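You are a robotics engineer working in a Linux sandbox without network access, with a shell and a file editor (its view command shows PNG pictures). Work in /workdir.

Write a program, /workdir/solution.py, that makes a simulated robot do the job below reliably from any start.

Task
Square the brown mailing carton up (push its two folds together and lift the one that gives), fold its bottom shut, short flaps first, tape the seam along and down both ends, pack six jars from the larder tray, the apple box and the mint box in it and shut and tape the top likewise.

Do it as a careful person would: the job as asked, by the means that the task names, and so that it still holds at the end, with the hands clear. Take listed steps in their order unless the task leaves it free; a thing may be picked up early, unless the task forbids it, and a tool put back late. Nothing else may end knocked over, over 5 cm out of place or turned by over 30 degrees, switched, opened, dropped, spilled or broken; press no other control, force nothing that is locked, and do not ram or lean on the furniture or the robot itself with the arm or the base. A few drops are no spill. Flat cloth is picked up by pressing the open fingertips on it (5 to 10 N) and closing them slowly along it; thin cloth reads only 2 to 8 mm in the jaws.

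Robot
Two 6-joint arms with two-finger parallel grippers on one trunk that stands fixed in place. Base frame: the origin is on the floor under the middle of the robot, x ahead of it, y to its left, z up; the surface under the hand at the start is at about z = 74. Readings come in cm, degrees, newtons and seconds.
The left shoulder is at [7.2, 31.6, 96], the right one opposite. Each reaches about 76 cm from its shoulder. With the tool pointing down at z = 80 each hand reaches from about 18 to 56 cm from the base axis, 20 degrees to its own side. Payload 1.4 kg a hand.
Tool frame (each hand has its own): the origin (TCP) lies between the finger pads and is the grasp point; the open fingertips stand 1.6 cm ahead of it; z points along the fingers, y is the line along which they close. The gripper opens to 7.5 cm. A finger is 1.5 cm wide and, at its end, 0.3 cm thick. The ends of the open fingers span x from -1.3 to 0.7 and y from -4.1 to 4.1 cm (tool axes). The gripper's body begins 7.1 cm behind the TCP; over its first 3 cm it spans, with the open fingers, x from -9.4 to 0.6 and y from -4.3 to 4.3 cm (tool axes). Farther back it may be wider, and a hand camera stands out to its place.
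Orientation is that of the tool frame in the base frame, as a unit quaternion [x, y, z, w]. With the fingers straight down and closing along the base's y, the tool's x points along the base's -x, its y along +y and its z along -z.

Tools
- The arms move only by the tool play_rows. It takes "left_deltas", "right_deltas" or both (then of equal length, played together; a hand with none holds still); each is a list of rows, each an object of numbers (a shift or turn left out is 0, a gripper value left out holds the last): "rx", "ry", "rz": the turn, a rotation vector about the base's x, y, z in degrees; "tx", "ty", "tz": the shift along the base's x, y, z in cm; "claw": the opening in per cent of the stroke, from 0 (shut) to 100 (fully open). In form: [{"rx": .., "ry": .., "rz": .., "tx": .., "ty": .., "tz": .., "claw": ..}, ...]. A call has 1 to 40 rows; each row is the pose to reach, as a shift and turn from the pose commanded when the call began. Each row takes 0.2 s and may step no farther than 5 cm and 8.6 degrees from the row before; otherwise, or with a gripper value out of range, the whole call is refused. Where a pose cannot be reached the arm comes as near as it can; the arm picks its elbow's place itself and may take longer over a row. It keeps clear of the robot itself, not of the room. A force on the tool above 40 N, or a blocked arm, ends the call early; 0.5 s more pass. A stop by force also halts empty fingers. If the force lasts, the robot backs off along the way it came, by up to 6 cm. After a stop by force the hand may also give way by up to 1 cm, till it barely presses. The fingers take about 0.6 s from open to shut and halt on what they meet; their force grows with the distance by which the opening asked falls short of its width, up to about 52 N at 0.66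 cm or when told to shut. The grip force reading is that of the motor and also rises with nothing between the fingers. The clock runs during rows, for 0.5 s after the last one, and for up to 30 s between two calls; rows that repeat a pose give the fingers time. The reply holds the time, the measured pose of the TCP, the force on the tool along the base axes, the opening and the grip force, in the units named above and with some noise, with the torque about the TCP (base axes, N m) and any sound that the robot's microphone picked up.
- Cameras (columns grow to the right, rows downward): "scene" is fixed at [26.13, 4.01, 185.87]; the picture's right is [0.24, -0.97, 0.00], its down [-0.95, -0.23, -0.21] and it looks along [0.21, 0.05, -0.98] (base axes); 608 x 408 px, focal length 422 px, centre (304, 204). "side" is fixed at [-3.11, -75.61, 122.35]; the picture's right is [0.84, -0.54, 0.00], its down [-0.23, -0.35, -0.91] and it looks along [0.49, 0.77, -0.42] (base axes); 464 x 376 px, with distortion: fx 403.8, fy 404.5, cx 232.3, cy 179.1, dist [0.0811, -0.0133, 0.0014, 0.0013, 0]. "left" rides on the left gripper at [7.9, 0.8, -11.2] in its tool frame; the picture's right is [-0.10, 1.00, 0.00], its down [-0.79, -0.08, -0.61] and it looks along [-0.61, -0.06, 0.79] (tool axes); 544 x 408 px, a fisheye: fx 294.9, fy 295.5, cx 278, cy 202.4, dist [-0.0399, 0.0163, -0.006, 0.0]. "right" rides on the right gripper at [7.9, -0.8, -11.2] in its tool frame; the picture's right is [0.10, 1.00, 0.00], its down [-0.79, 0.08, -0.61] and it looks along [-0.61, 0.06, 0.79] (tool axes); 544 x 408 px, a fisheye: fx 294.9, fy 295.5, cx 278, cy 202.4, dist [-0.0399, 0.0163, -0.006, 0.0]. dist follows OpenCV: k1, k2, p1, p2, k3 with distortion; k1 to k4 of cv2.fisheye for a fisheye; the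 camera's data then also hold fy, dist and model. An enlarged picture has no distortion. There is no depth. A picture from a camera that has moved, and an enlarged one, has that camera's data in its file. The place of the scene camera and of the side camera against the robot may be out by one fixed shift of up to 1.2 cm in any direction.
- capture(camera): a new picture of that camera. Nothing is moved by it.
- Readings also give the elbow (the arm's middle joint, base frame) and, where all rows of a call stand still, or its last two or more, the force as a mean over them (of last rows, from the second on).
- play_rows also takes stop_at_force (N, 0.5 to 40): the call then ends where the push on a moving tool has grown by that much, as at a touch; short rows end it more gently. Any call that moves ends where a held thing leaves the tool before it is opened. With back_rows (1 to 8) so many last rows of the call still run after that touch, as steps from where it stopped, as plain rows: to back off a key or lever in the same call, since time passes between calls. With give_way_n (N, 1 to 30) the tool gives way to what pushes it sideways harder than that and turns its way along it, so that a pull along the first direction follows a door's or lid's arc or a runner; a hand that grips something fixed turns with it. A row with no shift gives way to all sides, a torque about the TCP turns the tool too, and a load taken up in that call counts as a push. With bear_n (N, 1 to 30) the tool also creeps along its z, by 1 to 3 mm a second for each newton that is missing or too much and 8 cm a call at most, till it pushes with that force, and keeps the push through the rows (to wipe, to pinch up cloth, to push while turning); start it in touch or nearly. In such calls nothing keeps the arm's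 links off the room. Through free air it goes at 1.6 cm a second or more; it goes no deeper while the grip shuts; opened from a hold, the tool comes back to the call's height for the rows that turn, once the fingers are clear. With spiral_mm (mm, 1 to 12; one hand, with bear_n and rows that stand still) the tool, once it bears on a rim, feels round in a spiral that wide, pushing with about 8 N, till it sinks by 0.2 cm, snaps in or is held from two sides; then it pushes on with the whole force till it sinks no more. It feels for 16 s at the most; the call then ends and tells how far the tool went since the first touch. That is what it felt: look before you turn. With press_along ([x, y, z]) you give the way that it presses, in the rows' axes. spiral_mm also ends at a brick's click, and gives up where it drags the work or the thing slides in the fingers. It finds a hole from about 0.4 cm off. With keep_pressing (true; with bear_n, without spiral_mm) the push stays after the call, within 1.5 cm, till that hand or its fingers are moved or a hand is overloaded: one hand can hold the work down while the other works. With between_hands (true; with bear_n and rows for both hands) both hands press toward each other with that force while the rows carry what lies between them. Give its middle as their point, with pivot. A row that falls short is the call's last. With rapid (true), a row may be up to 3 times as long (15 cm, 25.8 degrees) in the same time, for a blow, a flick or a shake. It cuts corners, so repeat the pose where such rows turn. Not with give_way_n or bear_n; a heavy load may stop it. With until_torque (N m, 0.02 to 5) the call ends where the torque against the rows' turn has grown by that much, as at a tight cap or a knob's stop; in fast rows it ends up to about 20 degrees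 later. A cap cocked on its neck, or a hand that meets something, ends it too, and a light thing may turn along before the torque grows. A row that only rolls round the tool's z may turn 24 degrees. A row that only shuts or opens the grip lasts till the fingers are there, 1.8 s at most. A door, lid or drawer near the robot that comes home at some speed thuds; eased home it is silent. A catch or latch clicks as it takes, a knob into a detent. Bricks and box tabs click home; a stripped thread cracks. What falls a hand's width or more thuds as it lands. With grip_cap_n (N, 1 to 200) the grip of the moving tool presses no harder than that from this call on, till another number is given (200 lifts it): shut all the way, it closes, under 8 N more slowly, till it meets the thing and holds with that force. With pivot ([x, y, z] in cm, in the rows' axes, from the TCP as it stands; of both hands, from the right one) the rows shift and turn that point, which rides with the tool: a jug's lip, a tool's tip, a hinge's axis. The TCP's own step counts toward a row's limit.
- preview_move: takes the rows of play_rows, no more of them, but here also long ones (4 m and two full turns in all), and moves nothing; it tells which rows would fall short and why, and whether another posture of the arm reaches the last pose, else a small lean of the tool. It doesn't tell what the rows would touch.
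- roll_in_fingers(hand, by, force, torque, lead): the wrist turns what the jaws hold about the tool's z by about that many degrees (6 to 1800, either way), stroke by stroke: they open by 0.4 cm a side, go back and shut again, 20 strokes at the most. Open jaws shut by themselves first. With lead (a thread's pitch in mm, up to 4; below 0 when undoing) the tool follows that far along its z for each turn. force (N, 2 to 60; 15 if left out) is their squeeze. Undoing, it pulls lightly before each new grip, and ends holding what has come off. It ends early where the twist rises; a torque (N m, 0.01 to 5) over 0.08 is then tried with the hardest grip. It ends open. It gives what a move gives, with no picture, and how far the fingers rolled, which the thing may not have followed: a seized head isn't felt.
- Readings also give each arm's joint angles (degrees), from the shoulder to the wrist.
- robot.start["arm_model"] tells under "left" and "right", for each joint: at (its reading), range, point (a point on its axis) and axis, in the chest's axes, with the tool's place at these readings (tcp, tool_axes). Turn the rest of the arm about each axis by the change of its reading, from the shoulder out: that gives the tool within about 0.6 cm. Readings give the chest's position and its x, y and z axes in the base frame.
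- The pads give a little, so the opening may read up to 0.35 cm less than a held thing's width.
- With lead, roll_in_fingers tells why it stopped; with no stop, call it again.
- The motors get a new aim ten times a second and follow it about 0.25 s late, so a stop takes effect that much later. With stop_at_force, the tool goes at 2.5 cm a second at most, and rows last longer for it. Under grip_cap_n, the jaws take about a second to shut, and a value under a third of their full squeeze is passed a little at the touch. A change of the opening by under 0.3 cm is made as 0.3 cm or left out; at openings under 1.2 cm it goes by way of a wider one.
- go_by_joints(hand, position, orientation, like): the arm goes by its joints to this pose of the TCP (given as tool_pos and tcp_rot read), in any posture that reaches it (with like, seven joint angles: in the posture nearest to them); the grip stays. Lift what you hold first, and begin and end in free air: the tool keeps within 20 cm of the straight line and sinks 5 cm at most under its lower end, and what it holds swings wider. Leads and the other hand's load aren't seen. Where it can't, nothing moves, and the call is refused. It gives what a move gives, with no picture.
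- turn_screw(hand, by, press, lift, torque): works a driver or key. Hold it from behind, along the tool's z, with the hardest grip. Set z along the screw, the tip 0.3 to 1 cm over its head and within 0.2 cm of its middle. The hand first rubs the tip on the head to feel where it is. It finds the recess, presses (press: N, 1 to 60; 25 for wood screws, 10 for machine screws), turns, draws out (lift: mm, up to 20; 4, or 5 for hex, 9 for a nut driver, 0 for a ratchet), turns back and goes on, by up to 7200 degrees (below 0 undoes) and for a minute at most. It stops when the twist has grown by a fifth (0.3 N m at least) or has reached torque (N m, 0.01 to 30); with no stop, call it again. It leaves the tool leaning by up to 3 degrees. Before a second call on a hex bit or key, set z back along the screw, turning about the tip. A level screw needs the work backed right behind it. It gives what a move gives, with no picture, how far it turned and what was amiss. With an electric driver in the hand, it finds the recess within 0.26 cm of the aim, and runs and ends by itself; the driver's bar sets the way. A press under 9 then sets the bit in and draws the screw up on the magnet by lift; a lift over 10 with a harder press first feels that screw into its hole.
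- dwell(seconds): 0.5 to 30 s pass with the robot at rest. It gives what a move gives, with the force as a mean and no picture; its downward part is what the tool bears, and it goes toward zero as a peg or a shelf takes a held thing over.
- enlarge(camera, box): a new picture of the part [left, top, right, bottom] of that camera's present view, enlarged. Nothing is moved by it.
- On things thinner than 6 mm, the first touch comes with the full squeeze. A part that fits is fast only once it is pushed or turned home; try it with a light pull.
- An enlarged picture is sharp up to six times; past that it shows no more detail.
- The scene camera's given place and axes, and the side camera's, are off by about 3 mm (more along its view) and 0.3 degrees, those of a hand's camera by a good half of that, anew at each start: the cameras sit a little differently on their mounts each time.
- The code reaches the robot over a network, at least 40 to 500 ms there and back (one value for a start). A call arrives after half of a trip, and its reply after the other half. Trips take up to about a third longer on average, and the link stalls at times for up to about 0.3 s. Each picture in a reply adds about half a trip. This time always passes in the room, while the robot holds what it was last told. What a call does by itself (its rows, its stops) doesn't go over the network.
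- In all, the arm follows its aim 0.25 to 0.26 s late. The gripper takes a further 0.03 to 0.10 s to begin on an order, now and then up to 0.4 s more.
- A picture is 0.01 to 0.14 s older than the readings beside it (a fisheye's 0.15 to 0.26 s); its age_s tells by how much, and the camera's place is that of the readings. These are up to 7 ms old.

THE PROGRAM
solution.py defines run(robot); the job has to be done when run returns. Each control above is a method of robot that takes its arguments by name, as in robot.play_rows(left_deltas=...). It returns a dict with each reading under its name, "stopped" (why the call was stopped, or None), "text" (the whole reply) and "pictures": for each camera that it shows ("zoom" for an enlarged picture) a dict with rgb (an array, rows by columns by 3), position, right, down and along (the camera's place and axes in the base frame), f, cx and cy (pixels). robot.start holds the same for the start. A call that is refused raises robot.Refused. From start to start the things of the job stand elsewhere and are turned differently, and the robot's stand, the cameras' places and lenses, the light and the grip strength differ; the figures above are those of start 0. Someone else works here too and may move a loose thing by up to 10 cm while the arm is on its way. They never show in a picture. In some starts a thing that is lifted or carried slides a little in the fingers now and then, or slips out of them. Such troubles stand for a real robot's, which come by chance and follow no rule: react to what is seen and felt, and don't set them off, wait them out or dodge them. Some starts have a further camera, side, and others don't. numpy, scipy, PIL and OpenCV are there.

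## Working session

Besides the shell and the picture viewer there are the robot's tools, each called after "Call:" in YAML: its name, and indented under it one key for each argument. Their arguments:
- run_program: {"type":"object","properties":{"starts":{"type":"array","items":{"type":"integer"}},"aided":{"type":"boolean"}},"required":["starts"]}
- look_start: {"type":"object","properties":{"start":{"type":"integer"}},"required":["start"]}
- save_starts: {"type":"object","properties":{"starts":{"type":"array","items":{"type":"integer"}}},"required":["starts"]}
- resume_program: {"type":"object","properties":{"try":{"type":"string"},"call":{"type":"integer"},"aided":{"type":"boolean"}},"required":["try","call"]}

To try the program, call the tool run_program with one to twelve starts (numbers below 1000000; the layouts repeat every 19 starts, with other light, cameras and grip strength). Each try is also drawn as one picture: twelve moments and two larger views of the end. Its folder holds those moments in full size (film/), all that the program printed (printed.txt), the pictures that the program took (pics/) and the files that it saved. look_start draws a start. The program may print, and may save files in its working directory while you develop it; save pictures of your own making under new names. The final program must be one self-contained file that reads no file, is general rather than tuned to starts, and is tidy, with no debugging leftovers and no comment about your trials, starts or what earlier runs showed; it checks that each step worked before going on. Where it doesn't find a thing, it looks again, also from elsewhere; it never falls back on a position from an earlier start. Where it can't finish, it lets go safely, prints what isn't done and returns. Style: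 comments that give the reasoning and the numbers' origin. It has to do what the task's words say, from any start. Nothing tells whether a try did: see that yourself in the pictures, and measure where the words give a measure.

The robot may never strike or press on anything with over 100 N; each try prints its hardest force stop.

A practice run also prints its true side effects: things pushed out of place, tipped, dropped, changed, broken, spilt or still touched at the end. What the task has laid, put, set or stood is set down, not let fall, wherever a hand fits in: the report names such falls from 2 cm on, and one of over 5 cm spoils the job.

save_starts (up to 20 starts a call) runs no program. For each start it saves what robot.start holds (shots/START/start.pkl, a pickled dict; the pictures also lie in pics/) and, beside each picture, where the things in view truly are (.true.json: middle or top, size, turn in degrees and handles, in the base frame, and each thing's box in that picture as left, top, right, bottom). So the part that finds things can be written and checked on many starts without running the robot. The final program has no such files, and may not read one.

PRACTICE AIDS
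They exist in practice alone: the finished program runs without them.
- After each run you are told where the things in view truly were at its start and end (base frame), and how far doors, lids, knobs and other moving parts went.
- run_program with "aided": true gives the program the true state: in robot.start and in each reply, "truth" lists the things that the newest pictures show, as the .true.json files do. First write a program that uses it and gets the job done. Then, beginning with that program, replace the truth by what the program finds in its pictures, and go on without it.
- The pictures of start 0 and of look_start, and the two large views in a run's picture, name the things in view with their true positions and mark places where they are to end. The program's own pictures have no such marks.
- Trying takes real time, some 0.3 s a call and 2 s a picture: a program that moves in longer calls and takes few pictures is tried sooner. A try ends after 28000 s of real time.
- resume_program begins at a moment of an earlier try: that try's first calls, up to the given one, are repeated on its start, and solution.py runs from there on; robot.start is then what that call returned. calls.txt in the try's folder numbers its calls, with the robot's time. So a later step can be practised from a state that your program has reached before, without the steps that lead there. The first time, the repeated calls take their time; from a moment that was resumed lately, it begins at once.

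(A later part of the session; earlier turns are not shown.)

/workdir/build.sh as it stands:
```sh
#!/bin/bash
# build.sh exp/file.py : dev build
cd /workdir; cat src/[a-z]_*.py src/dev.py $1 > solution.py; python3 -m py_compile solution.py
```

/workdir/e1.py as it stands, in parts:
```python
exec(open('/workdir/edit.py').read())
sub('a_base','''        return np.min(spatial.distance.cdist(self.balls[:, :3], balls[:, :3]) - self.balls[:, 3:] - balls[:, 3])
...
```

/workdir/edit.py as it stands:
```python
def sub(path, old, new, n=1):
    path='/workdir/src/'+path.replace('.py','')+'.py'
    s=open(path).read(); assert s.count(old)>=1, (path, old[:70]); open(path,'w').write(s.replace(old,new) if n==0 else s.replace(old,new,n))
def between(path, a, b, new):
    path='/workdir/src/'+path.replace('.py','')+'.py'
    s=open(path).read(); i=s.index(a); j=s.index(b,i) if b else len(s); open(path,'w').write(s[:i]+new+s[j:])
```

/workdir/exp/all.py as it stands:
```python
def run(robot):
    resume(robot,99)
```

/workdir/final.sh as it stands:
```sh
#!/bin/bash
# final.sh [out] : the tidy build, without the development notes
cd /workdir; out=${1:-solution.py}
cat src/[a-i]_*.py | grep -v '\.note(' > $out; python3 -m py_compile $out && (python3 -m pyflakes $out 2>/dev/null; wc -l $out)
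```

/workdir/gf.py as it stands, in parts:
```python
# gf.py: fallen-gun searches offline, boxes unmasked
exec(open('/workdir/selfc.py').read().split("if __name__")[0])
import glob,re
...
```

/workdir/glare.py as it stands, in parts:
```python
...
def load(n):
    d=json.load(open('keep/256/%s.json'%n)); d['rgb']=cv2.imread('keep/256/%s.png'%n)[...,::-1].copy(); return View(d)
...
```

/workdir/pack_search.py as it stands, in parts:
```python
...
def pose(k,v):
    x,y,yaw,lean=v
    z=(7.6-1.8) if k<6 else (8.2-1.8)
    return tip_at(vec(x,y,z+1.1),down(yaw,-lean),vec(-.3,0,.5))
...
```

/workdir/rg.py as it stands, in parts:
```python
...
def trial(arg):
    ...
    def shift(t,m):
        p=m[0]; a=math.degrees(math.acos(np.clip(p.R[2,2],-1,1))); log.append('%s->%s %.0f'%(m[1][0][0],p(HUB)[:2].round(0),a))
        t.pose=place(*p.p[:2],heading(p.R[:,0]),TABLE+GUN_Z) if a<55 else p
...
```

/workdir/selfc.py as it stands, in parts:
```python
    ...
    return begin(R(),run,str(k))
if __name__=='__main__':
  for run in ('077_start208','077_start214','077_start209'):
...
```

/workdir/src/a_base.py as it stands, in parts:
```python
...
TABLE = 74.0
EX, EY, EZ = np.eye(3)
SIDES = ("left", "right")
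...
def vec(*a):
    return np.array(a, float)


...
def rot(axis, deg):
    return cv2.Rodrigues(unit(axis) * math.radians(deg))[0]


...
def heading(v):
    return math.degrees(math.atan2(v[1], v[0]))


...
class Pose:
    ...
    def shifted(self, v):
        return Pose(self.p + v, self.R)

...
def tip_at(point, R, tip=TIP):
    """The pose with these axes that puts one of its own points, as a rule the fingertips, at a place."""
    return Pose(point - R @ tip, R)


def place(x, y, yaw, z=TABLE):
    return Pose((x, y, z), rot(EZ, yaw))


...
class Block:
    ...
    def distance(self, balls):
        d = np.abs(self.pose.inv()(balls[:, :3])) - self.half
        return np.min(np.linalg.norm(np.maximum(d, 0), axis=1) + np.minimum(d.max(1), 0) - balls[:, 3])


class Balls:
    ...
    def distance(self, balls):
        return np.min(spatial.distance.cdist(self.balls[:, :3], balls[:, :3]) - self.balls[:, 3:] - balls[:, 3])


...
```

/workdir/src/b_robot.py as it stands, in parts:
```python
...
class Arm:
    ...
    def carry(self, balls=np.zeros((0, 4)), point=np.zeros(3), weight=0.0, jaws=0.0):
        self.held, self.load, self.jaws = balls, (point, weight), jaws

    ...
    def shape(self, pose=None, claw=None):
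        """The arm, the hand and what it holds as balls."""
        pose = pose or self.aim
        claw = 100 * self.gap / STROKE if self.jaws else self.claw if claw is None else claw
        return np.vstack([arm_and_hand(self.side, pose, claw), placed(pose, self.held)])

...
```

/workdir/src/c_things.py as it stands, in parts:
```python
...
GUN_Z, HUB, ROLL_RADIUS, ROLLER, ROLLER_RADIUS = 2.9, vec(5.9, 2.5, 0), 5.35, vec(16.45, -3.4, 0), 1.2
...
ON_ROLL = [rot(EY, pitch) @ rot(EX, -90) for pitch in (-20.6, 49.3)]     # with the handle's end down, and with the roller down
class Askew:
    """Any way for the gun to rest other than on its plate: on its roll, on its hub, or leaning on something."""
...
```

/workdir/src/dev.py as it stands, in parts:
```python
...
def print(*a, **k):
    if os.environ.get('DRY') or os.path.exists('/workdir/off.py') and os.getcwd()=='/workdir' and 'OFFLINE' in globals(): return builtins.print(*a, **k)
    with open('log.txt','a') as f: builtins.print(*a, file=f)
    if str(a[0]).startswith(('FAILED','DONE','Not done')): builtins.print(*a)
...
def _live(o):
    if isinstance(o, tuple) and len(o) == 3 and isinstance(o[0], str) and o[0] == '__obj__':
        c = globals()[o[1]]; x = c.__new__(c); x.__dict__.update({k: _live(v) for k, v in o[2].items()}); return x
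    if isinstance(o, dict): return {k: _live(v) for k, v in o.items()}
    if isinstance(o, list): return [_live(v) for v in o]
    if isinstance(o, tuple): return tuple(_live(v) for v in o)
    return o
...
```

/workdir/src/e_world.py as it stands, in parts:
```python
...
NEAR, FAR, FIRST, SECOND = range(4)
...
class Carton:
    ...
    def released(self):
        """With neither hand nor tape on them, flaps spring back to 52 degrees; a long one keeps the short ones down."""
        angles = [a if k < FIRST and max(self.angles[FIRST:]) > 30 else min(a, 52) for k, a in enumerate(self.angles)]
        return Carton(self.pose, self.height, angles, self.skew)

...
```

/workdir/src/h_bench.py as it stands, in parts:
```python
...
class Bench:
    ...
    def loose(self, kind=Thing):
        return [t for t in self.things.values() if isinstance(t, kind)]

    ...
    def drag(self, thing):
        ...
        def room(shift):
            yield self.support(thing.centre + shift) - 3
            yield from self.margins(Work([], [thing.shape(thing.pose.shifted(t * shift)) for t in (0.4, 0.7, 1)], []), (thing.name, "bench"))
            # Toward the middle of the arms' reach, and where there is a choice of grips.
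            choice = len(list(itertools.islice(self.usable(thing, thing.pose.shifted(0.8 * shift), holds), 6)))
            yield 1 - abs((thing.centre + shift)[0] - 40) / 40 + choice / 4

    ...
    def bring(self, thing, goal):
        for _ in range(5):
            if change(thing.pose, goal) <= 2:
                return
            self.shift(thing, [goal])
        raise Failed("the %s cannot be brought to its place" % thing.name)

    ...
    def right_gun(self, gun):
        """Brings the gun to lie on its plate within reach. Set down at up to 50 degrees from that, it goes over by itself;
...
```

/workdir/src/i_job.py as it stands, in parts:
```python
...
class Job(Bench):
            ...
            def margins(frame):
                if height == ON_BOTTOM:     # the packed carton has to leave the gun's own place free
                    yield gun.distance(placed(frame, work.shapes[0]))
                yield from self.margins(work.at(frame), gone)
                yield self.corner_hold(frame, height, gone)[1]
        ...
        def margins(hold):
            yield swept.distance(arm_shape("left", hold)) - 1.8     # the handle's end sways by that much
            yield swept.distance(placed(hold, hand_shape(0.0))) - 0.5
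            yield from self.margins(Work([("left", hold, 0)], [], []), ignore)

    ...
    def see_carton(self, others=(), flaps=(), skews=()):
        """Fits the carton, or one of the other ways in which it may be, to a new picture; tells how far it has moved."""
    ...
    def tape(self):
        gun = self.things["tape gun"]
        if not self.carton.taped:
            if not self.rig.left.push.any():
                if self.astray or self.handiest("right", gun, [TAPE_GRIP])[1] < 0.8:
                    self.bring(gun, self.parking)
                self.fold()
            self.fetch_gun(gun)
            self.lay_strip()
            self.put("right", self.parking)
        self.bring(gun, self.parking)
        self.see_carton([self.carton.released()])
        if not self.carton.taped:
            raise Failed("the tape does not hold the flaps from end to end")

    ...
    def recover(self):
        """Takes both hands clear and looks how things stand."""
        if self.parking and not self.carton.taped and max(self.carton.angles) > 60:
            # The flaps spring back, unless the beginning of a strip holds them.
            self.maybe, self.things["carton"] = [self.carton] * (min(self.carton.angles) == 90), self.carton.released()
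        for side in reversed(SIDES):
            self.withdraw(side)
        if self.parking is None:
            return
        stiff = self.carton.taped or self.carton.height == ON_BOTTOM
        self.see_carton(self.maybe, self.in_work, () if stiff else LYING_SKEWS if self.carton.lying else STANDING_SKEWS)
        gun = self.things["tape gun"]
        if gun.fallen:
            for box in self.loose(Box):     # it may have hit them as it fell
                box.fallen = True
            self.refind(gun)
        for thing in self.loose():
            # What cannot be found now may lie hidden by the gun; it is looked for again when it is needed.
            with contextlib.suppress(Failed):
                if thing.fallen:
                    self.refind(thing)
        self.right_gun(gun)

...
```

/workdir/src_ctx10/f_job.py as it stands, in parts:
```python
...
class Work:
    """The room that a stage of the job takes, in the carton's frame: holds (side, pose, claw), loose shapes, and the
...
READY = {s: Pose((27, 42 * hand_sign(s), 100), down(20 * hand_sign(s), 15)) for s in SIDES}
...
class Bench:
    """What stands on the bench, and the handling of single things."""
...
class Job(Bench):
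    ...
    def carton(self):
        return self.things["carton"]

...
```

```bash
cd /workdir && cat src/dev.py | head -220
```

```text
# ---- dev helpers
FLUSH=1
import pickle, os, time, sys, io
np.set_printoptions(precision=2, suppress=True, linewidth=200)
NCALL = [0]; LAST = {}
import builtins
def print(*a, **k):
    if os.environ.get('DRY') or os.path.exists('/workdir/off.py') and os.getcwd()=='/workdir' and 'OFFLINE' in globals(): return builtins.print(*a, **k)
    with open('log.txt','a') as f: builtins.print(*a, file=f)
    if str(a[0]).startswith(('FAILED','DONE','Not done')): builtins.print(*a)
_call = Rig.call
def _counted(self, name, **a):
    r = _call(self, name, **a)
    NCALL[0] += 1
    if r.get('stopped'): print('  [%d] %s STOPPED: %s' % (NCALL[0], name, r['stopped'][:90]))
    if name == 'play_rows':
        for l in r['text'].split('\n'):
            if l.split(':')[0].split('_')[0] not in ('left','right','time','chest position','chest axes') and l.strip() and 'joints allow' not in l and not l.startswith('stop'): print('  [%d] |' % NCALL[0], l[:300])
    if 'truth' in r:
        Rig.truth = r['truth']
        for x in Rig.truth: LAST[x['name']] = x
    if 'time' in r: Rig.time = r['time']
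    with open('states.pkl', 'ab') as f: pickle.dump((NCALL[0], _plain(self.arms), Rig.truth), f)
    return r
Rig.call = _counted
Rig.truth = []; Rig.time = 0
_play = Rig.play
def _checked(self, tracks, **o):
    for s, tr in tracks.items():
        rooms = [self.arms[s].room(p, f) for p, c, f in tr]
        if min(rooms) < 0.5:
            k = int(np.argmin(rooms)); print('  [%d] LIMIT %s room %.1f at row %d/%d' % (NCALL[0] + 1, s, rooms[k], k, len(tr)), tr[k][0].p, self.arms[s].joints_for(tr[k][0], tr[k][2]).round(0))
    return _play(self, tracks, **o)
Rig.play = _checked
def show(rig, tag, sides=SIDES):
    for s in sides:
        a = rig.arms[s]
        print('[%d] %s %s aim' % (NCALL[0], tag, s[0]), a.aim.p.round(1), 'err', a.at.p - a.aim.p, rotvec(a.at.R @ a.aim.R.T).round(1), 'F', a.force.round(0), 'gap', a.gap, 'q', a.q.round(0).astype(int))
def truth(name, t=None):
    return [x for x in (t or Rig.truth) if x['name'] == name]
def tshow(tag=''):
    o = []
    for x in Rig.truth:
        n = x['name'].replace('brown mailing carton', 'C')
        if 'now' in x: o.append('%s=%.0f' % (n[2:].replace(' flap','').replace(' bottom','B').replace(' top','T').replace(' wall','W'), x['now']))
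        elif n in ('C', 'red tape gun'): o.append('%s %s yaw %.0f tilt %s' % (n, x['centre'], x['yaw'], x.get('tilt')))
    print('[%d] T %s:' % (NCALL[0], tag), '; '.join(sorted(o)))
def save(name, v):
    cv2.imwrite(name + '.png', cv2.cvtColor(v.rgb if isinstance(v, View) else v, cv2.COLOR_RGB2BGR))
NSNAP = [0]
def snap(rig, p, half=22, cams=('scene', 'side'), tag=''):
    for cam in cams:
        if cam in SIDES: z = rig.look(cam)
        elif cam == 'scene': z = rig.close_up(np.array(p, float), half)
        else:
            v = getattr(rig, 'sideview', None)
            if v is None: continue
            c = v.pixel(p); h = half * v.f[0] / np.linalg.norm(v.pose.p - p)
            H, W = v.rgb.shape[:2]
            hw, hh = min(h * W / H, W / 2), min(h, H / 2)
            c = np.clip(c, [hw, hh], [W - hw, H - hh])
            z = rig.zoom(cam, [c[0] - hw, c[1] - hh, c[0] + hw, c[1] + hh])
        save('s%02d_%s_%s' % (NSNAP[0], tag, cam), z); NSNAP[0] += 1
    tshow(tag)
def _plain(o):
    if isinstance(o, (Pose, View, Arm, ArmModel, Rig, Job)) or type(o).__module__ == Pose.__module__ and hasattr(o, '__dict__') and not isinstance(o, type):
        return ('__obj__', type(o).__name__, {k: _plain(v) for k, v in o.__dict__.items() if k not in ('robot', 'left', 'right') or not isinstance(o, Rig)})
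    if isinstance(o, dict): return {k: _plain(v) for k, v in o.items()}
    if isinstance(o, list): return [_plain(v) for v in o]
    if isinstance(o, tuple): return tuple(_plain(v) for v in o)
    return o
def _live(o):
    if isinstance(o, tuple) and len(o) == 3 and isinstance(o[0], str) and o[0] == '__obj__':
        c = globals()[o[1]]; x = c.__new__(c); x.__dict__.update({k: _live(v) for k, v in o[2].items()}); return x
    if isinstance(o, dict): return {k: _live(v) for k, v in o.items()}
    if isinstance(o, list): return [_live(v) for v in o]
    if isinstance(o, tuple): return tuple(_live(v) for v in o)
    return o
def checkpoint(job, name):
    job.rig.call('dwell', seconds=0.5)
    job.truth_ = Rig.truth
    pickle.dump((NCALL[0], _plain(job)), open('ck_%s.pkl' % name, 'wb'))
    print('CHECKPOINT', name, 'call', NCALL[0], 'time', Rig.time)
def begin(robot, run=None, name=None, at=None):
    if run is None:
        job = Job(robot)
        if 'side' in robot.start['pictures']: job.rig.sideview = View(robot.start['pictures']['side'])
        return job
    NCALL[0], o = pickle.load(open('/workdir/runs/%s/ck_%s.pkl' % (run, name), 'rb'))
    job = _live(o); rig = job.rig
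    rig.robot = robot; rig.left, rig.right = rig.arms['left'], rig.arms['right']
    for a in rig.arms.values():
        a.__dict__.setdefault('adrift',True); a.__dict__.setdefault('held',np.zeros((0,4)))
        if not hasattr(a,'push'): a.load, a.contact, a.push, a.lag = (np.zeros(3), 0.0), TIP, np.zeros(3), np.zeros(6)
    if not hasattr(rig,'obstacles'): rig.obstacles={"bench": Block(Pose((50, 0, TABLE - 20)), (200, 300, 40)),"stand": Block(Pose((0, 0, 80)), (32, 86, 8))}
    rig.obstacles=job.things
    rig.obstacles.update(stand=Block(Pose((0, 0, 80)), (32, 86, 8)),trunk=Block(Pose((-11, 0, 110)), (20, 32, 60)))
    Rig.truth = getattr(job, 'truth_', None) or robot.start.get('truth', [])
    if at:
        with open('/workdir/runs/%s/states.pkl' % at[0], 'rb') as f:
            while NCALL[0] != at[1] or f.tell() == 0: NCALL[0], arms, Rig.truth = pickle.load(f)
        rig.arms = _live(arms); rig.left, rig.right = rig.arms['left'], rig.arms['right']
    for x in Rig.truth: LAST[x['name']] = x
    return job
def jacobian(side, q):
    T0 = arm_frames(side, q)[-1]; J = np.zeros((6, 6))
    for k in range(6):
        d = np.zeros(6); d[k] = 0.01; T = arm_frames(side, q + d)[-1]
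        J[:, k] = np.r_[(T.p - T0.p) / 100, np.radians(rotvec(T.R @ T0.R.T))] / math.radians(0.01)
    return J

def tframe():
    t = truth('brown mailing carton inside')[0]
    return place(t['top'][0], t['top'][1], t['yaw'] + 90) @ Pose((4.2, -7.5, 0))
def theta():
    w = [x['now'] if 'back' not in x['name'] else 180 - x['now'] for x in Rig.truth if 'wall' in x['name']]
    return round(w[0], 1) if w else None
def tbox(T=None):
    """true frame of the carton: origin at the middle of the front wall's inner face; x to the top flaps, y to the left fold"""
    P = tparts(T)
    if '' not in P:
        for n, s in (('front bottom flap', 1), ('front top flap', -1)):
            if n in P: return place(*P[n]['pivot'][:2], wrap(heading(P[n]['axis']) + 90, 180)) @ Pose((4.8 * s, 0, 0))
        for n, s in (('back bottom flap', 1), ('back top flap', -1)):
            if n in P and P[n]['pivot'][2] < 76: return place(*P[n]['pivot'][:2], wrap(heading(P[n]['axis']) + 90, 180)) @ Pose((4.8 * s, 15.1, 0))
    t = P.get('') or LAST['brown mailing carton']
    return place(t['centre'][0], t['centre'][1], t['yaw'] + 90)
def tgun():
    t = LAST.get('red tape gun') or dict(centre=[53.1,-31.4,76.9], yaw=15.0)
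    return place(t['centre'][0], t['centre'][1], t['yaw'], t['centre'][2]) @ Pose((-2.33, -1.62, 0))
def wrench(arm):
    """outside force and torque (about TCP, base axes) from the motors' lag"""
    return np.linalg.solve(jacobian(arm.side, arm.q).T, -arm.lag / ArmModel.SOFT)
def tall(*words):
    for x in Rig.truth:
        if any(w in x['name'] for w in words): print('   ', {k: v for k, v in x.items() if k != 'box'})
def tstand():
    """true frame of the standing carton: on the table, x = long axis toward near-left"""
    t = truth('brown mailing carton')[0]; h = 135 + wrap(t['yaw'] - 135, 180)
    return place(*t['centre'][:2], h) @ Pose((0, -7.68 if t['centre'][2] > 83 else 7.68, 0))
def flaps(which='bottom'):
    return ' '.join('%s=%.0f' % (x['name'].split()[3][0].upper(), x['now']) for x in sorted(Rig.truth, key=lambda x: x['name']) if which + ' flap' in x['name'])
def arm_balls(side, pose, gap):
    return np.vstack([placed(pose, hand_shape(round(gap,1))), arm_shape(side, pose)])
def apart(a, b):
    return np.min(np.linalg.norm(a[:, None, :3] - b[None, :, :3], axis=-1) - a[:, None, 3] - b[None, :, 3])
def flap_block(S, out, half, z, a):
    side = np.cross(EZ, out); F = Pose(half * out + z * EZ, np.column_stack([out, side, EZ])).turned(side, -a)
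    return Block(S @ F @ Pose((0.17, 0, 3.75)), (0.35, 14.4 if half > 10 else 22, 7.5))
_play2 = Rig.play
def _apart(self, tracks, **o):
    n = len(next(iter(tracks.values()))); worst = (99, 0)
    for k in range(n):
        e = {s: tracks[s][k][:2] if s in tracks else (a.aim, a.claw) for s, a in self.arms.items()}
        worst = min(worst, (apart(*[arm_balls(s, p, c * .075) for s, (p, c) in e.items()]), k))
    if worst[0] < 0.3: print('  [%d] LIMIT arms apart %.1f at row %d/%d' % (NCALL[0] + 1, *worst, n))
    return _play2(self, tracks, **o)
if os.environ.get('DRY'): Rig.play = _apart

# ---- whole-job helpers
DRY=bool(os.environ.get('DRY')); AIDED=[True]; NSEE=[0]
def _note(self,*w): print('[%d] %.0fs'%(NCALL[0],Rig.time),*[x.round(2) if isinstance(x,np.ndarray) else round(x,2) if isinstance(x,float) else x for x in w])
Bench.note=_note
C_='brown mailing carton'
def tparts(T=None): return {x['name'][len(C_)+1:]:x for x in (Rig.truth if T is None else T) if x['name'].startswith(C_)}
def tcarton(c,T=None,off=np.zeros(3)):
    """true pose (fitted to the truth's centres and hinges), flap angles (None where unknown) and misfit of a carton"""
    T=tparts(T); up=c.height==ON_BOTTOM; which,other=('top','bottom') if up else ('bottom','top')
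    names=['left','right']+(['front','back'] if up else ['back','front'])
    ang=[T[n+' '+which+' flap']['now'] if n+' '+which+' flap' in T else None for n in names]
    th=[x['now'] if 'back' not in k else 180-x['now'] for k,x in T.items() if 'wall' in k]; th=[x['now'] if 'left' not in k else 180-x['now'] for k,x in T.items() if 'wall' in k]
    skew=(90-th[0]) if th else 0.0; pts=[]; dirs=[]
    for k,n in enumerate(names):
        b=FACING[k]*(HALF_LONG if k<2 else HALF_WIDE)+(k>=2)*HALF_WIDE*math.sin(math.radians(skew))*(-EX if n=='back' else EX)*1.0
        for key,f,z in ((n+' '+which+' flap','pivot',c.height-.4*(k<2)),(n+' '+other+' flap','pivot',c.height-DEEP+.4*(k<2)),(n+' wall' if n!='front' else '','centre',c.height-DEEP/2)):
            if key in T:
                pts.append((b+z*EZ,np.array(T[key][f])+off))
                if k>=2 and f=='pivot': dirs.append(heading(T[key]['axis']))
    if '' in T: dirs.append(T['']['yaw'] if abs(c.pose.R[2,2])>.5 else T['']['yaw'])
    if not pts: return None,ang,skew,0
    A,B=map(np.array,zip(*pts)); h0=heading(c.pose.R[:,0])
    def res(v):
        P=c.pose.shifted(vec(v[0],v[1],0)).turned(EZ,v[2]); return np.r_[(P(A)-B).ravel(),[wrap(h0+v[2]-d,180)/5 for d in dirs[:1] if abs(wrap(h0-d,180))<40],v[2]*.001]
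    r=optimize.least_squares(res,np.zeros(3)); v=r.x
    return c.pose.shifted(vec(v[0],v[1],0)).turned(EZ,v[2]),ang,skew,float(np.abs(r.fun).max())
def ttube(c,T,off):
    """truth for any state: fits pose and skew to the hinge middles and wall middles"""
    P=tparts(T); up=c.height==ON_BOTTOM; which,other=('top','bottom') if up else ('bottom','top'); names=['left','right']+(['front','back'] if up else ['back','front'])
    ang=[P[n+' '+which+' flap']['now'] if n+' '+which+' flap' in P else None for n in names]
    pts=[];dirs=[]
    for k,n in enumerate(names):
        for key,f,z in ((n+' '+which+' flap','pivot',0),(n+' '+other+' flap','pivot',DEEP-.8*(k<2)),(n+' wall' if n!='front' else '','centre',DEEP/2-.4*(k<2))):
            if key in P:
                pts.append((k,z,np.array(P[key][f])+off))
                if f=='pivot' and abs(P[key]['axis'][2])<.5: dirs.append((k,heading(P[key]['axis'])))
    if not pts: return None,ang,0
    def make(v): return c.changed(c.pose.shifted(vec(v[0],v[1],0)).turned(EZ,v[2]),skew=c.skew+v[3])
    def res(v):
        W=make(v).panels(); return np.r_[np.ravel([W[k][0](0,0,z)-p for k,z,p in pts]),[wrap(heading(W[k][0].R[:,1])-d,180)/5 for k,d in dirs],v[2]*.002,v[3]*.002]
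    r=optimize.least_squares(res,np.zeros(4)); t=make(r.x); t.angles=[a if b is None else b for a,b in zip(c.angles,ang)]
    return t,ang,float(np.abs(r.fun).max())
def dump(file,view,**d):
    cv2.imwrite(file+'.png',view.rgb[...,::-1])
    pickle.dump(dict(view=_plain({k:x for k,x in view.__dict__.items() if k not in ('rgb','points','seen')}),truth=Rig.truth,**_plain(d)),open(file+'.pkl','wb'))
def _note2(self,*w):
    if w[0]!='fit': return _note(self,*w)
    view,fit=w[1:]; c=fit.carton; g=self.carton; d=g.pose.R.T@(c.middle-g.middle); o=''
    dump('see%03d'%NCALL[0],view,guess=g,fit=c,off=self.off,arms=self.rig.arms)
    if AIDED[0]:
        t,ang,bad=ttube(c,None,self.off)
        if t is not None: o='| err %s %.0f A %s sk %.0f bad %.1f'%((c.middle-t.middle)[:2].round(1),wrap(heading(c.pose.R[:,0])-heading(t.pose.R[:,0])),[None if a is None else round(a) for a in ang],t.skew,bad)
    _note(self,'C %s%s at (%.1f %.1f %.0f) moved %s %.0f s %.0f/%.2f A %s sk %.0f'%('L' if c.lying else 'SU'[c.height==ON_BOTTOM],'T'*c.taped,*c.middle[:2],heading(c.pose.R[:,0]),d.round(1),wrap(heading(c.pose.R[:,0])-heading(g.pose.R[:,0])),fit.score,fit.share,[round(a) for a in c.angles],c.skew),o)
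Bench.note=_note2; Bench.off=np.zeros(3)
def tthing(job,thing,near):
    n='red tape gun' if isinstance(thing,Gun) else 'jar' if isinstance(thing,Jar) else thing.name
    return min(truth(n),key=lambda t:np.linalg.norm(t['centre']+job.off-near),default=None)
_search=Bench.search
def _search2(self,thing,view,near,half,fallen=False):
```

```bash
cd /workdir && cat > /tmp/e3.py <<'EOF'
exec(open('/workdir/edit.py').read())
sub('h_bench','''            yield from self.margins(Work([], [thing.shape(thing.pose.shifted(t * shift)) for t in (0.4, 0.7, 1)], []), (thing.name, "bench"))
''','''            way = np.vstack([thing.shape(thing.pose.shifted(t * shift)) for t in (0.4, 0.7, 1)])
            for name, other in self.things.items():
                if name not in (thing.name, "bench"):     # what it lies against now, it only has to leave
                    yield other.distance(way) - min(other.distance(thing.shape()) - 1, 0)
''')
sub('i_job','''            self.maybe, self.things["carton"] = [self.carton] * (min(self.carton.angles) == 90), self.carton.released()
''','''            self.maybe, self.things["carton"] = [self.carton] * (min(self.carton.angles) == 90), self.carton.released()
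            if self.maybe:      # a hand that leaves the lid may also take a long flap along
                self.in_work = [FIRST, SECOND]
''')
sub('i_job','''        self.see_carton([self.carton.released()])
        if not self.carton.taped:''','''        self.see_carton([self.carton.released()])
        if not self.carton.taped:
            self.in_work = [FIRST, SECOND]''')
EOF
python3 /tmp/e3.py; sed -n '/^class Block/,/^class /p' src/a_base.py; cat > /tmp/t3.py <<'EOF'
exec(open('/workdir/selfc.py').read().split("if __name__")[0])
import time
from multiprocessing import Pool
def trial(arg):
    job=_live(pickle.load(open('/tmp/j277.pkl','rb'))); job.rig.left,job.rig.right=job.rig.arms['left'],job.rig.arms['right']; job.rig.obstacles=job.things
    for t in job.loose(): t.fallen=False
    gun=job.things['tape gun']; log=[]
    if arg is not None:
        x,y,yaw,kind=arg
        R=rot(EZ,yaw)@(rot(EX,177) if kind==0 else ON_ROLL[kind-1] if kind<3 else np.eye(3))
        gun.pose=tip_at(vec(x,y,TABLE-((Askew.CORNERS-HUB)@R[2]).min()),R,HUB)
        if min(t.distance(gun.shape()) for n,t in job.things.items() if n not in('bench','tape gun','card'))<0.3 or gun.shape()[:,0].max()>job.corner[0]+62: return arg,None
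    else: print(gun.pose.p,gun.pose(HUB),job.corner,job.carton.middle)
    for s in SIDES: a=job.rig.arms[s]; a.aim=a.at=READY[s]; a.push=np.zeros(3); a.carry()
    Bench.note=lambda self,*a:log.append('drag%s%s %.1f'%(a[2][0],a[4][:2].round(0),a[-1])) if a[0]=='drag' else 0
    job.rig.travel=job.rig.move=lambda *a,**k:0; job.rig.feel=lambda *a,**k:{}
    job.refind=lambda t,*a:0
    job.take=lambda side,t,g:g[0]
    def put(side,p):
        a=math.degrees(math.acos(np.clip(p.R[2,2],-1,1))); log.append('%s->%s %.0f'%(side[0],p(HUB)[:2].round(0),a))
        gun.pose=place(*p.p[:2],heading(p.R[:,0]),TABLE+GUN_Z) if a<55 else p
    job.put=put; t0=time.process_time()
    try: job.right_gun(gun); job.bring(gun,job.parking); r='ok'
    except Failed as e: r='FAIL '+str(e)
    return arg,r,log,round(time.process_time()-t0)
if __name__=='__main__':
    rng=np.random.default_rng(int(sys.argv[2]) if len(sys.argv)>2 else 0)
    args=[None]+[(round(rng.uniform(58,73)),round(rng.uniform(-40,-12)),round(rng.uniform(0,360)),[3,3,0,1,2,3][k%6]) for k in range(int(sys.argv[1]))]
    with Pool(2) as P:
        for r in P.imap(trial,args):
            if r[1]: print(*r,flush=True)
EOF
timeout 560 python3 /tmp/t3.py 24
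```

```text
class Block:
    """A box-shaped obstacle."""

    def __init__(self, pose, size):
        self.pose, self.half = pose, np.array(size, float) / 2

    def distance(self, balls):
        d = np.abs(self.pose.inv()(balls[:, :3])) - self.half
        return np.min(np.linalg.norm(np.maximum(d, 0), axis=1) + np.minimum(d.max(1), 0) - balls[:, 3])


class Balls:
None ok ['dragr[-17.  -5.] 3.7', 'r->[ 32. -42.] 0'] 4
(68, -32, 15, 3) ok ['r->[ 32. -42.] 0'] 0
(72, -17, 1, 1) ok ['r->[ 48. -19.] 22', 'r->[ 32. -42.] 0'] 3
(71, -39, 263, 2) FAIL the tape gun is out of reach ['dragr[-18.   0.] -0.7'] 7
(61, -16, 195, 3) ok ['dragr[-16.  -9.] 2.4', 'r->[ 32. -42.] 0'] 4
(62, -28, 10, 3) ok ['r->[ 32. -42.] 0'] 0
(60, -21, 233, 3) ok ['dragr[-16.  -9.] 3.1', 'r->[ 32. -42.] 0'] 4
(67, -29, 359, 0) ok ['r->[ 43. -27.] 90', 'r->[ 43. -26.] 0', 'r->[ 32. -42.] 0'] 8
(68, -29, 49, 2) ok ['r->[ 41. -28.] 0', 'r->[ 32. -42.] 0'] 4
(69, -25, 112, 3) ok ['dragr[-17.   5.] 1.3', 'r->[ 32. -42.] 0'] 6
(63, -24, 116, 3) ok ['dragr[-17.  -5.] 2.8', 'r->[ 32. -42.] 0'] 4
(67, -31, 141, 0) ok ['dragr[-18.   0.] 3.3', 'dragr[-16.   9.] 4.9', 'r->[ 34. -26.] 90', 'r->[ 42. -22.] 22', 'r->[ 32. -42.] 0'] 20
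(59, -17, 283, 2) ok ['dragr[-5. -3.] 1.8', 'r->[ 45. -22.] 50', 'r->[ 32. -42.] 0'] 19
(62, -15, 21, 3) ok ['r->[ 32. -42.] 0'] 0
(64, -34, 33, 0) ok ['r->[ 43. -33.] 90', 'r->[ 43. -32.] 0', 'r->[ 32. -42.] 0'] 8
(67, -32, 242, 1) ok ['dragr[-18.   0.] 3.3', 'r->[ 41. -33.] 22', 'r->[ 32. -42.] 0'] 10
(60, -22, 334, 3) ok ['r->[ 32. -42.] 0'] 0
[ 70.39 -23.82  76.9 ] [ 63.99 -23.99  76.9 ] [ 18.4 -65.2] [41.2  0.2 79. ]
```

```bash
cd /workdir && ./build.sh exp/all.py && (python3 dryall.py 10 & python3 dryall.py 14; wait) 2>&1 | cut -c1-200 | tail -50; ./final.sh && cp solution.py final_1520.py
```

```text
LAYOUT 10 (19, 31.5) time 720 calls 333
[1] 0s margins 2.36 2.28 2.07 4.35 2.65
[1] 0s shift tape gun 16 2.65 ('right', array([ 27.4, -40. ,  76.9]), array([0., 0., 1.]))
[321] 0s shift tape gun 13 2.65 ('right', array([ 49. , -26.6,  76.9]), array([0., 0., 1.]))
LAYOUT 14 (24, 41.5) time 741 calls 344
[1] 0s margins 2.36 2.0 2.07 4.35 2.32
[1] 0s shift tape gun 19 2.32 ('right', array([ 32. , -37.7,  76.9]), array([0., 0., 1.]))
[212] 0s shift jar 6 27 4.18 ('left', array([41. , 45. , 77.7]), array([0., 0., 1.]))
  LIMIT [218] lower:1992 <put:2014 {('l', 'tray'): -0.2}
[332] 0s shift tape gun 10 2.2 ('right', array([ 55.1, -16.7,  76.9]), array([0., 0., 1.]))
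2800 solution.py
```

Call:
run_program:
  starts: [272,277,278,279,280,281,282,283,284,285,286,287]

```text
start 272: the program ran to its end; ended at 1125 s after 517 calls; force stops 0; side effects: none; picture: runs/105_start272/film.png
truly, at the start (base frame, cm): brown mailing carton middle [42.8, -9.6, 74.2], turned -96.0 degrees; jar middle [49.5, 25.7, 77.7], turned -81.0 degrees; brown mailing carton inside top [38.6, -9.1, 81.9], turned -96.0 degrees; jar middle [49.5, 17.3, 77.7], turned -99.0 degrees; jar middle [57.4, 17.3, 77.7], turned -81.0 degrees; jar middle [41.6, 17.3, 77.7], turned -90.0 degrees; jar middle [41.6, 25.7, 77.7], turned -99.0 degrees; jar middle [57.4, 25.7, 77.7], turned -90.0 degrees; apple box middle [43.9, -52.3, 77.6], turned -83.0 degrees; mint box middle [55.2, -54.7, 77.6], turned -69.0 degrees; brown mailing carton back bottom flap middle [32.6, -23.5, 75.1], turned to 0.0 degrees (shut 90.0, open 0.0); brown mailing carton back wall middle [41.1, -24.5, 75.1], turned to 178.0 degrees (shut 90.0, open 0.0); brown mailing carton right bottom flap middle [32.6, -27.1, 74.4], turned to -0.0 degrees (shut 90.0, open 0.0); brown mailing carton front bottom flap middle [34.2, -8.6, 74.2], turned to 0.0 degrees (shut 90.0, open 0.0); brown mailing carton right wall middle [40.8, -28.0, 74.4], turned to 2.0 degrees (shut 90.0, open 0.0); brown mailing carton left bottom flap middle [35.0, -5.2, 74.9], turned to 0.0 degrees (shut 90.0, open 0.0)
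truly, at the end (base frame, cm): brown mailing carton middle [44.5, 1.9, 79.0], turned -42.0 degrees; jar middle [33.0, -4.4, 78.0], turned -31.0 degrees; brown mailing carton inside top [39.3, -3.8, 74.8], turned -42.0 degrees; jar middle [33.0, 0.9, 78.0], turned -152.0 degrees; jar middle [39.0, 2.0, 78.0], turned 100.0 degrees; jar middle [39.1, -3.6, 77.6], turned -119.0 degrees; jar middle [43.7, -1.6, 77.8], turned -98.0 degrees; jar middle [37.4, -8.3, 77.8], turned -44.0 degrees; apple box middle [46.7, -6.9, 78.3], turned 141.0 degrees; mint box middle [42.3, -11.7, 78.3], turned -92.0 degrees; larder tray middle [49.4, 21.2, 74.7], turned -89.0 degrees; red tape gun middle [55.9, -34.6, 76.9], turned -3.0 degrees; brown mailing carton back wall middle [34.3, -9.7, 79.0], turned to 90.8 degrees (shut 90.0, open 0.0); brown mailing carton back top flap middle [36.9, -6.9, 83.8], turned to 90.3 degrees (shut 90.0, open 0.0); brown mailing carton right top flap middle [44.9, -8.9, 83.4], turned to 90.0 degrees (shut 90.0, open 0.0); brown mailing carton left wall middle [31.1, 3.6, 79.0], turned to 89.2 degrees (shut 90.0, open 0.0)
truly, parts that move: brown mailing carton back bottom flap turns from 90 (shut) to 0 (open) degrees: 0 at the start, -12 to 90.3 on the way, 90 at the end; brown mailing carton back wall turns from 90 (shut) to 0 (open) degrees: 178 at the start, 45 to 178 on the way, 90.8 at the end; brown mailing carton right bottom flap turns from 90 (shut) to 0 (open) degrees: -0 at the start, -0 to 107.4 on the way, 89.7 at the end; brown mailing carton front bottom flap turns from 90 (shut) to 0 (open) degrees: 0 at the start, -1.3 to 90.3 on the way, 90 at the end; brown mailing carton right wall turns from 90 (shut) to 0 (open) degrees: 2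 at the start, 2 to 135 on the way, 89.2 at the end; brown mailing carton left bottom flap turns from 90 (shut) to 0 (open) degrees: 0 at the start, 0 to 103.8 on the way, 89.7 at the end; brown mailing carton right top flap turns from 90 (shut) to 0 (open) degrees: -0 at the start, -0 to 101.1 on the way, 90 at the end; brown mailing carton back top flap turns from 90 (shut) to 0 (open) degrees: 0.2 at the start, -1.3 to 90.3 on the way, 90.3 at the end
Done: the carton is packed and taped.

start 277: the program ran to its end; ended at 1053 s after 487 calls; force stops 0; side effects: none; picture: runs/105_start277/film.png
truly, at the start (base frame, cm): brown mailing carton middle [38.7, 4.3, 74.2], turned -87.0 degrees; jar middle [52.4, 22.3, 77.7], turned -81.0 degrees; brown mailing carton inside top [34.5, 4.1, 81.8], turned -87.0 degrees; jar middle [36.6, 22.3, 77.7], turned -90.0 degrees; jar middle [52.4, 30.7, 77.7], turned -90.0 degrees; jar middle [44.5, 30.7, 77.7], turned -81.0 degrees; jar middle [36.6, 30.7, 77.7], turned -99.0 degrees; jar middle [44.5, 22.3, 77.7], turned -99.0 degrees; apple box middle [40.7, -49.7, 77.6], turned -75.0 degrees; mint box middle [50.8, -50.4, 77.6], turned -96.0 degrees; brown mailing carton back bottom flap middle [30.8, -11.1, 75.1], turned to 0.0 degrees (shut 90.0, open 0.0); brown mailing carton front bottom flap middle [30.0, 3.8, 74.2], turned to 0.0 degrees (shut 90.0, open 0.0); brown mailing carton back wall middle [39.5, -10.7, 75.1], turned to 178.0 degrees (shut 90.0, open 0.0); brown mailing carton left bottom flap middle [30.3, 7.4, 74.8], turned to 0.0 degrees (shut 90.0, open 0.0); brown mailing carton left wall middle [38.5, 7.8, 74.8], turned to 2.0 degrees (shut 90.0, open 0.0); brown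 mailing carton back top flap middle [48.1, -10.2, 75.1], turned to 0.0 degrees (shut 90.0, open 0.0)
truly, at the end (base frame, cm): brown mailing carton middle [45.5, 6.3, 79.0], turned -43.0 degrees; jar middle [34.3, 0.3, 78.0], turned -42.0 degrees; brown mailing carton inside top [40.3, 0.6, 74.8], turned -43.0 degrees; jar middle [33.9, 5.5, 78.0], turned -145.0 degrees; jar middle [40.3, 6.5, 78.0], turned -141.0 degrees; jar middle [40.0, 1.1, 77.6], turned -137.0 degrees; jar middle [44.8, 2.8, 77.9], turned -147.0 degrees; jar middle [38.6, -3.7, 77.8], turned -106.0 degrees; apple box middle [47.8, -2.7, 78.3], turned 141.0 degrees; mint box middle [43.0, -7.1, 78.3], turned -94.0 degrees; red tape gun middle [48.4, -34.0, 76.9], turned -7.0 degrees; larder tray middle [44.5, 26.5, 74.7], turned -90.0 degrees; brown mailing carton left wall middle [32.3, 8.0, 79.0], turned to 87.4 degrees (shut 90.0, open 0.0); brown mailing carton left top flap middle [35.2, 5.5, 83.4], turned to 90.0 degrees (shut 90.0, open 0.0); brown mailing carton back wall middle [35.5, -5.4, 79.0], turned to 92.6 degrees (shut 90.0, open 0.0); brown mailing carton back top flap middle [38.1, -2.6, 83.8], turned to 90.3 degrees (shut 90.0, open 0.0)
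truly, parts that move: brown mailing carton back bottom flap turns from 90 (shut) to 0 (open) degrees: 0 at the start, -11.1 to 90.3 on the way, 90 at the end; brown mailing carton front bottom flap turns from 90 (shut) to 0 (open) degrees: 0 at the start, 0 to 90.3 on the way, 90 at the end; brown mailing carton back wall turns from 90 (shut) to 0 (open) degrees: 178 at the start, 45 to 178 on the way, 92.6 at the end; brown mailing carton left bottom flap turns from 90 (shut) to 0 (open) degrees: 0 at the start, 0 to 100.2 on the way, 89.7 at the end; brown mailing carton left wall turns from 90 (shut) to 0 (open) degrees: 2 at the start, 2 to 100.9 on the way, 87.4 at the end; brown mailing carton back top flap turns from 90 (shut) to 0 (open) degrees: 0 at the start, -1.2 to 90.3 on the way, 90.3 at the end; brown mailing carton right wall turns from 90 (shut) to 0 (open) degrees: 2 at the start, 2 to 135 on the way, 87.4 at the end; brown mailing carton right bottom flap turns from 90 (shut) to 0 (open) degrees: -0 at the start, -0 to 108.6 on the way, 89.7 at the end
Done: the carton is packed and taped.

start 278: the program ran to its end; ended at 978 s after 489 calls; force stops 0; side effects: none; picture: runs/105_start278/film.png
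truly, at the start (base frame, cm): brown mailing carton middle [39.3, 5.3, 74.2], turned -110.0 degrees; jar middle [52.4, 40.7, 77.7], turned -90.0 degrees; brown mailing carton inside top [35.3, 6.7, 81.9], turned -110.0 degrees; jar middle [44.5, 32.3, 77.7], turned -99.0 degrees; jar middle [44.5, 40.7, 77.7], turned -81.0 degrees; jar middle [52.4, 32.3, 77.7], turned -81.0 degrees; jar middle [36.6, 40.7, 77.7], turned -99.0 degrees; jar middle [36.6, 32.3, 77.7], turned -90.0 degrees; apple box middle [38.8, -41.8, 77.6], turned -91.0 degrees; mint box middle [50.1, -40.0, 77.6], turned -107.0 degrees; brown mailing carton back bottom flap middle [26.1, -5.9, 75.1], turned to 0.0 degrees (shut 90.0, open 0.0); brown mailing carton back wall middle [34.2, -8.9, 75.1], turned to 178.0 degrees (shut 90.0, open 0.0); larder tray middle [44.5, 36.5, 74.7], turned -90.0 degrees; brown mailing carton front bottom flap middle [31.1, 8.2, 74.2], turned to 0.0 degrees (shut 90.0, open 0.0); brown mailing carton left bottom flap middle [32.7, 11.3, 74.9], turned to 0.0 degrees (shut 90.0, open 0.0); brown mailing carton back top flap middle [42.3, -11.8, 75.1], turned to 0.4 degrees (shut 90.0, open 0.0)
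truly, at the end (base frame, cm): brown mailing carton middle [46.2, 2.8, 79.0], turned -51.0 degrees; jar middle [34.0, -1.4, 78.0], turned -50.0 degrees; brown mailing carton inside top [40.2, -2.0, 74.8], turned -51.0 degrees; jar middle [34.9, 3.8, 78.0], turned -152.0 degrees; jar middle [41.2, 4.1, 78.0], turned -174.0 degrees; jar middle [39.8, -1.5, 77.6], turned -145.0 degrees; jar middle [44.7, -0.6, 77.8], turned 175.0 degrees; jar middle [37.5, -5.9, 77.8], turned 8.0 degrees; apple box middle [47.3, -6.5, 78.3], turned -48.0 degrees; mint box middle [42.0, -10.3, 78.3], turned -102.0 degrees; larder tray middle [44.5, 36.5, 74.7], turned -90.0 degrees; red tape gun middle [47.9, -20.8, 76.9], turned 3.0 degrees; brown mailing carton back wall middle [34.5, -7.2, 79.0], turned to 92.0 degrees (shut 90.0, open 0.0); brown mailing carton right top flap middle [44.9, -8.0, 83.4], turned to 90.0 degrees (shut 90.0, open 0.0); brown mailing carton back top flap middle [37.5, -4.8, 83.8], turned to 90.3 degrees (shut 90.0, open 0.0); brown mailing carton left wall middle [33.4, 6.5, 79.0], turned to 88.0 degrees (shut 90.0, open 0.0)
truly, parts that move: brown mailing carton back bottom flap turns from 90 (shut) to 0 (open) degrees: 0 at the start, -12.5 to 90.3 on the way, 90 at the end; brown mailing carton back wall turns from 90 (shut) to 0 (open) degrees: 178 at the start, 45 to 178 on the way, 92 at the end; brown mailing carton front bottom flap turns from 90 (shut) to 0 (open) degrees: 0 at the start, -0.8 to 90.3 on the way, 90 at the end; brown mailing carton left bottom flap turns from 90 (shut) to 0 (open) degrees: 0 at the start, 0 to 99.6 on the way, 89.7 at the end; brown mailing carton back top flap turns from 90 (shut) to 0 (open) degrees: 0.4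 at the start, -1.3 to 90.3 on the way, 90.3 at the end; brown mailing carton left wall turns from 90 (shut) to 0 (open) degrees: 2 at the start, 2 to 101 on the way, 88 at the end; brown mailing carton left top flap turns from 90 (shut) to 0 (open) degrees: 0 at the start, -0.1 to 97.9 on the way, 90 at the end; brown mailing carton front top flap turns from 90 (shut) to 0 (open) degrees: 0 at the start, -12.3 to 90.3 on the way, 90.3 at the end
Done: the carton is packed and taped.

start 279: the program ran to its end; ended at 1074 s after 454 calls; force stops 0; side effects: none; picture: runs/105_start279/film.png
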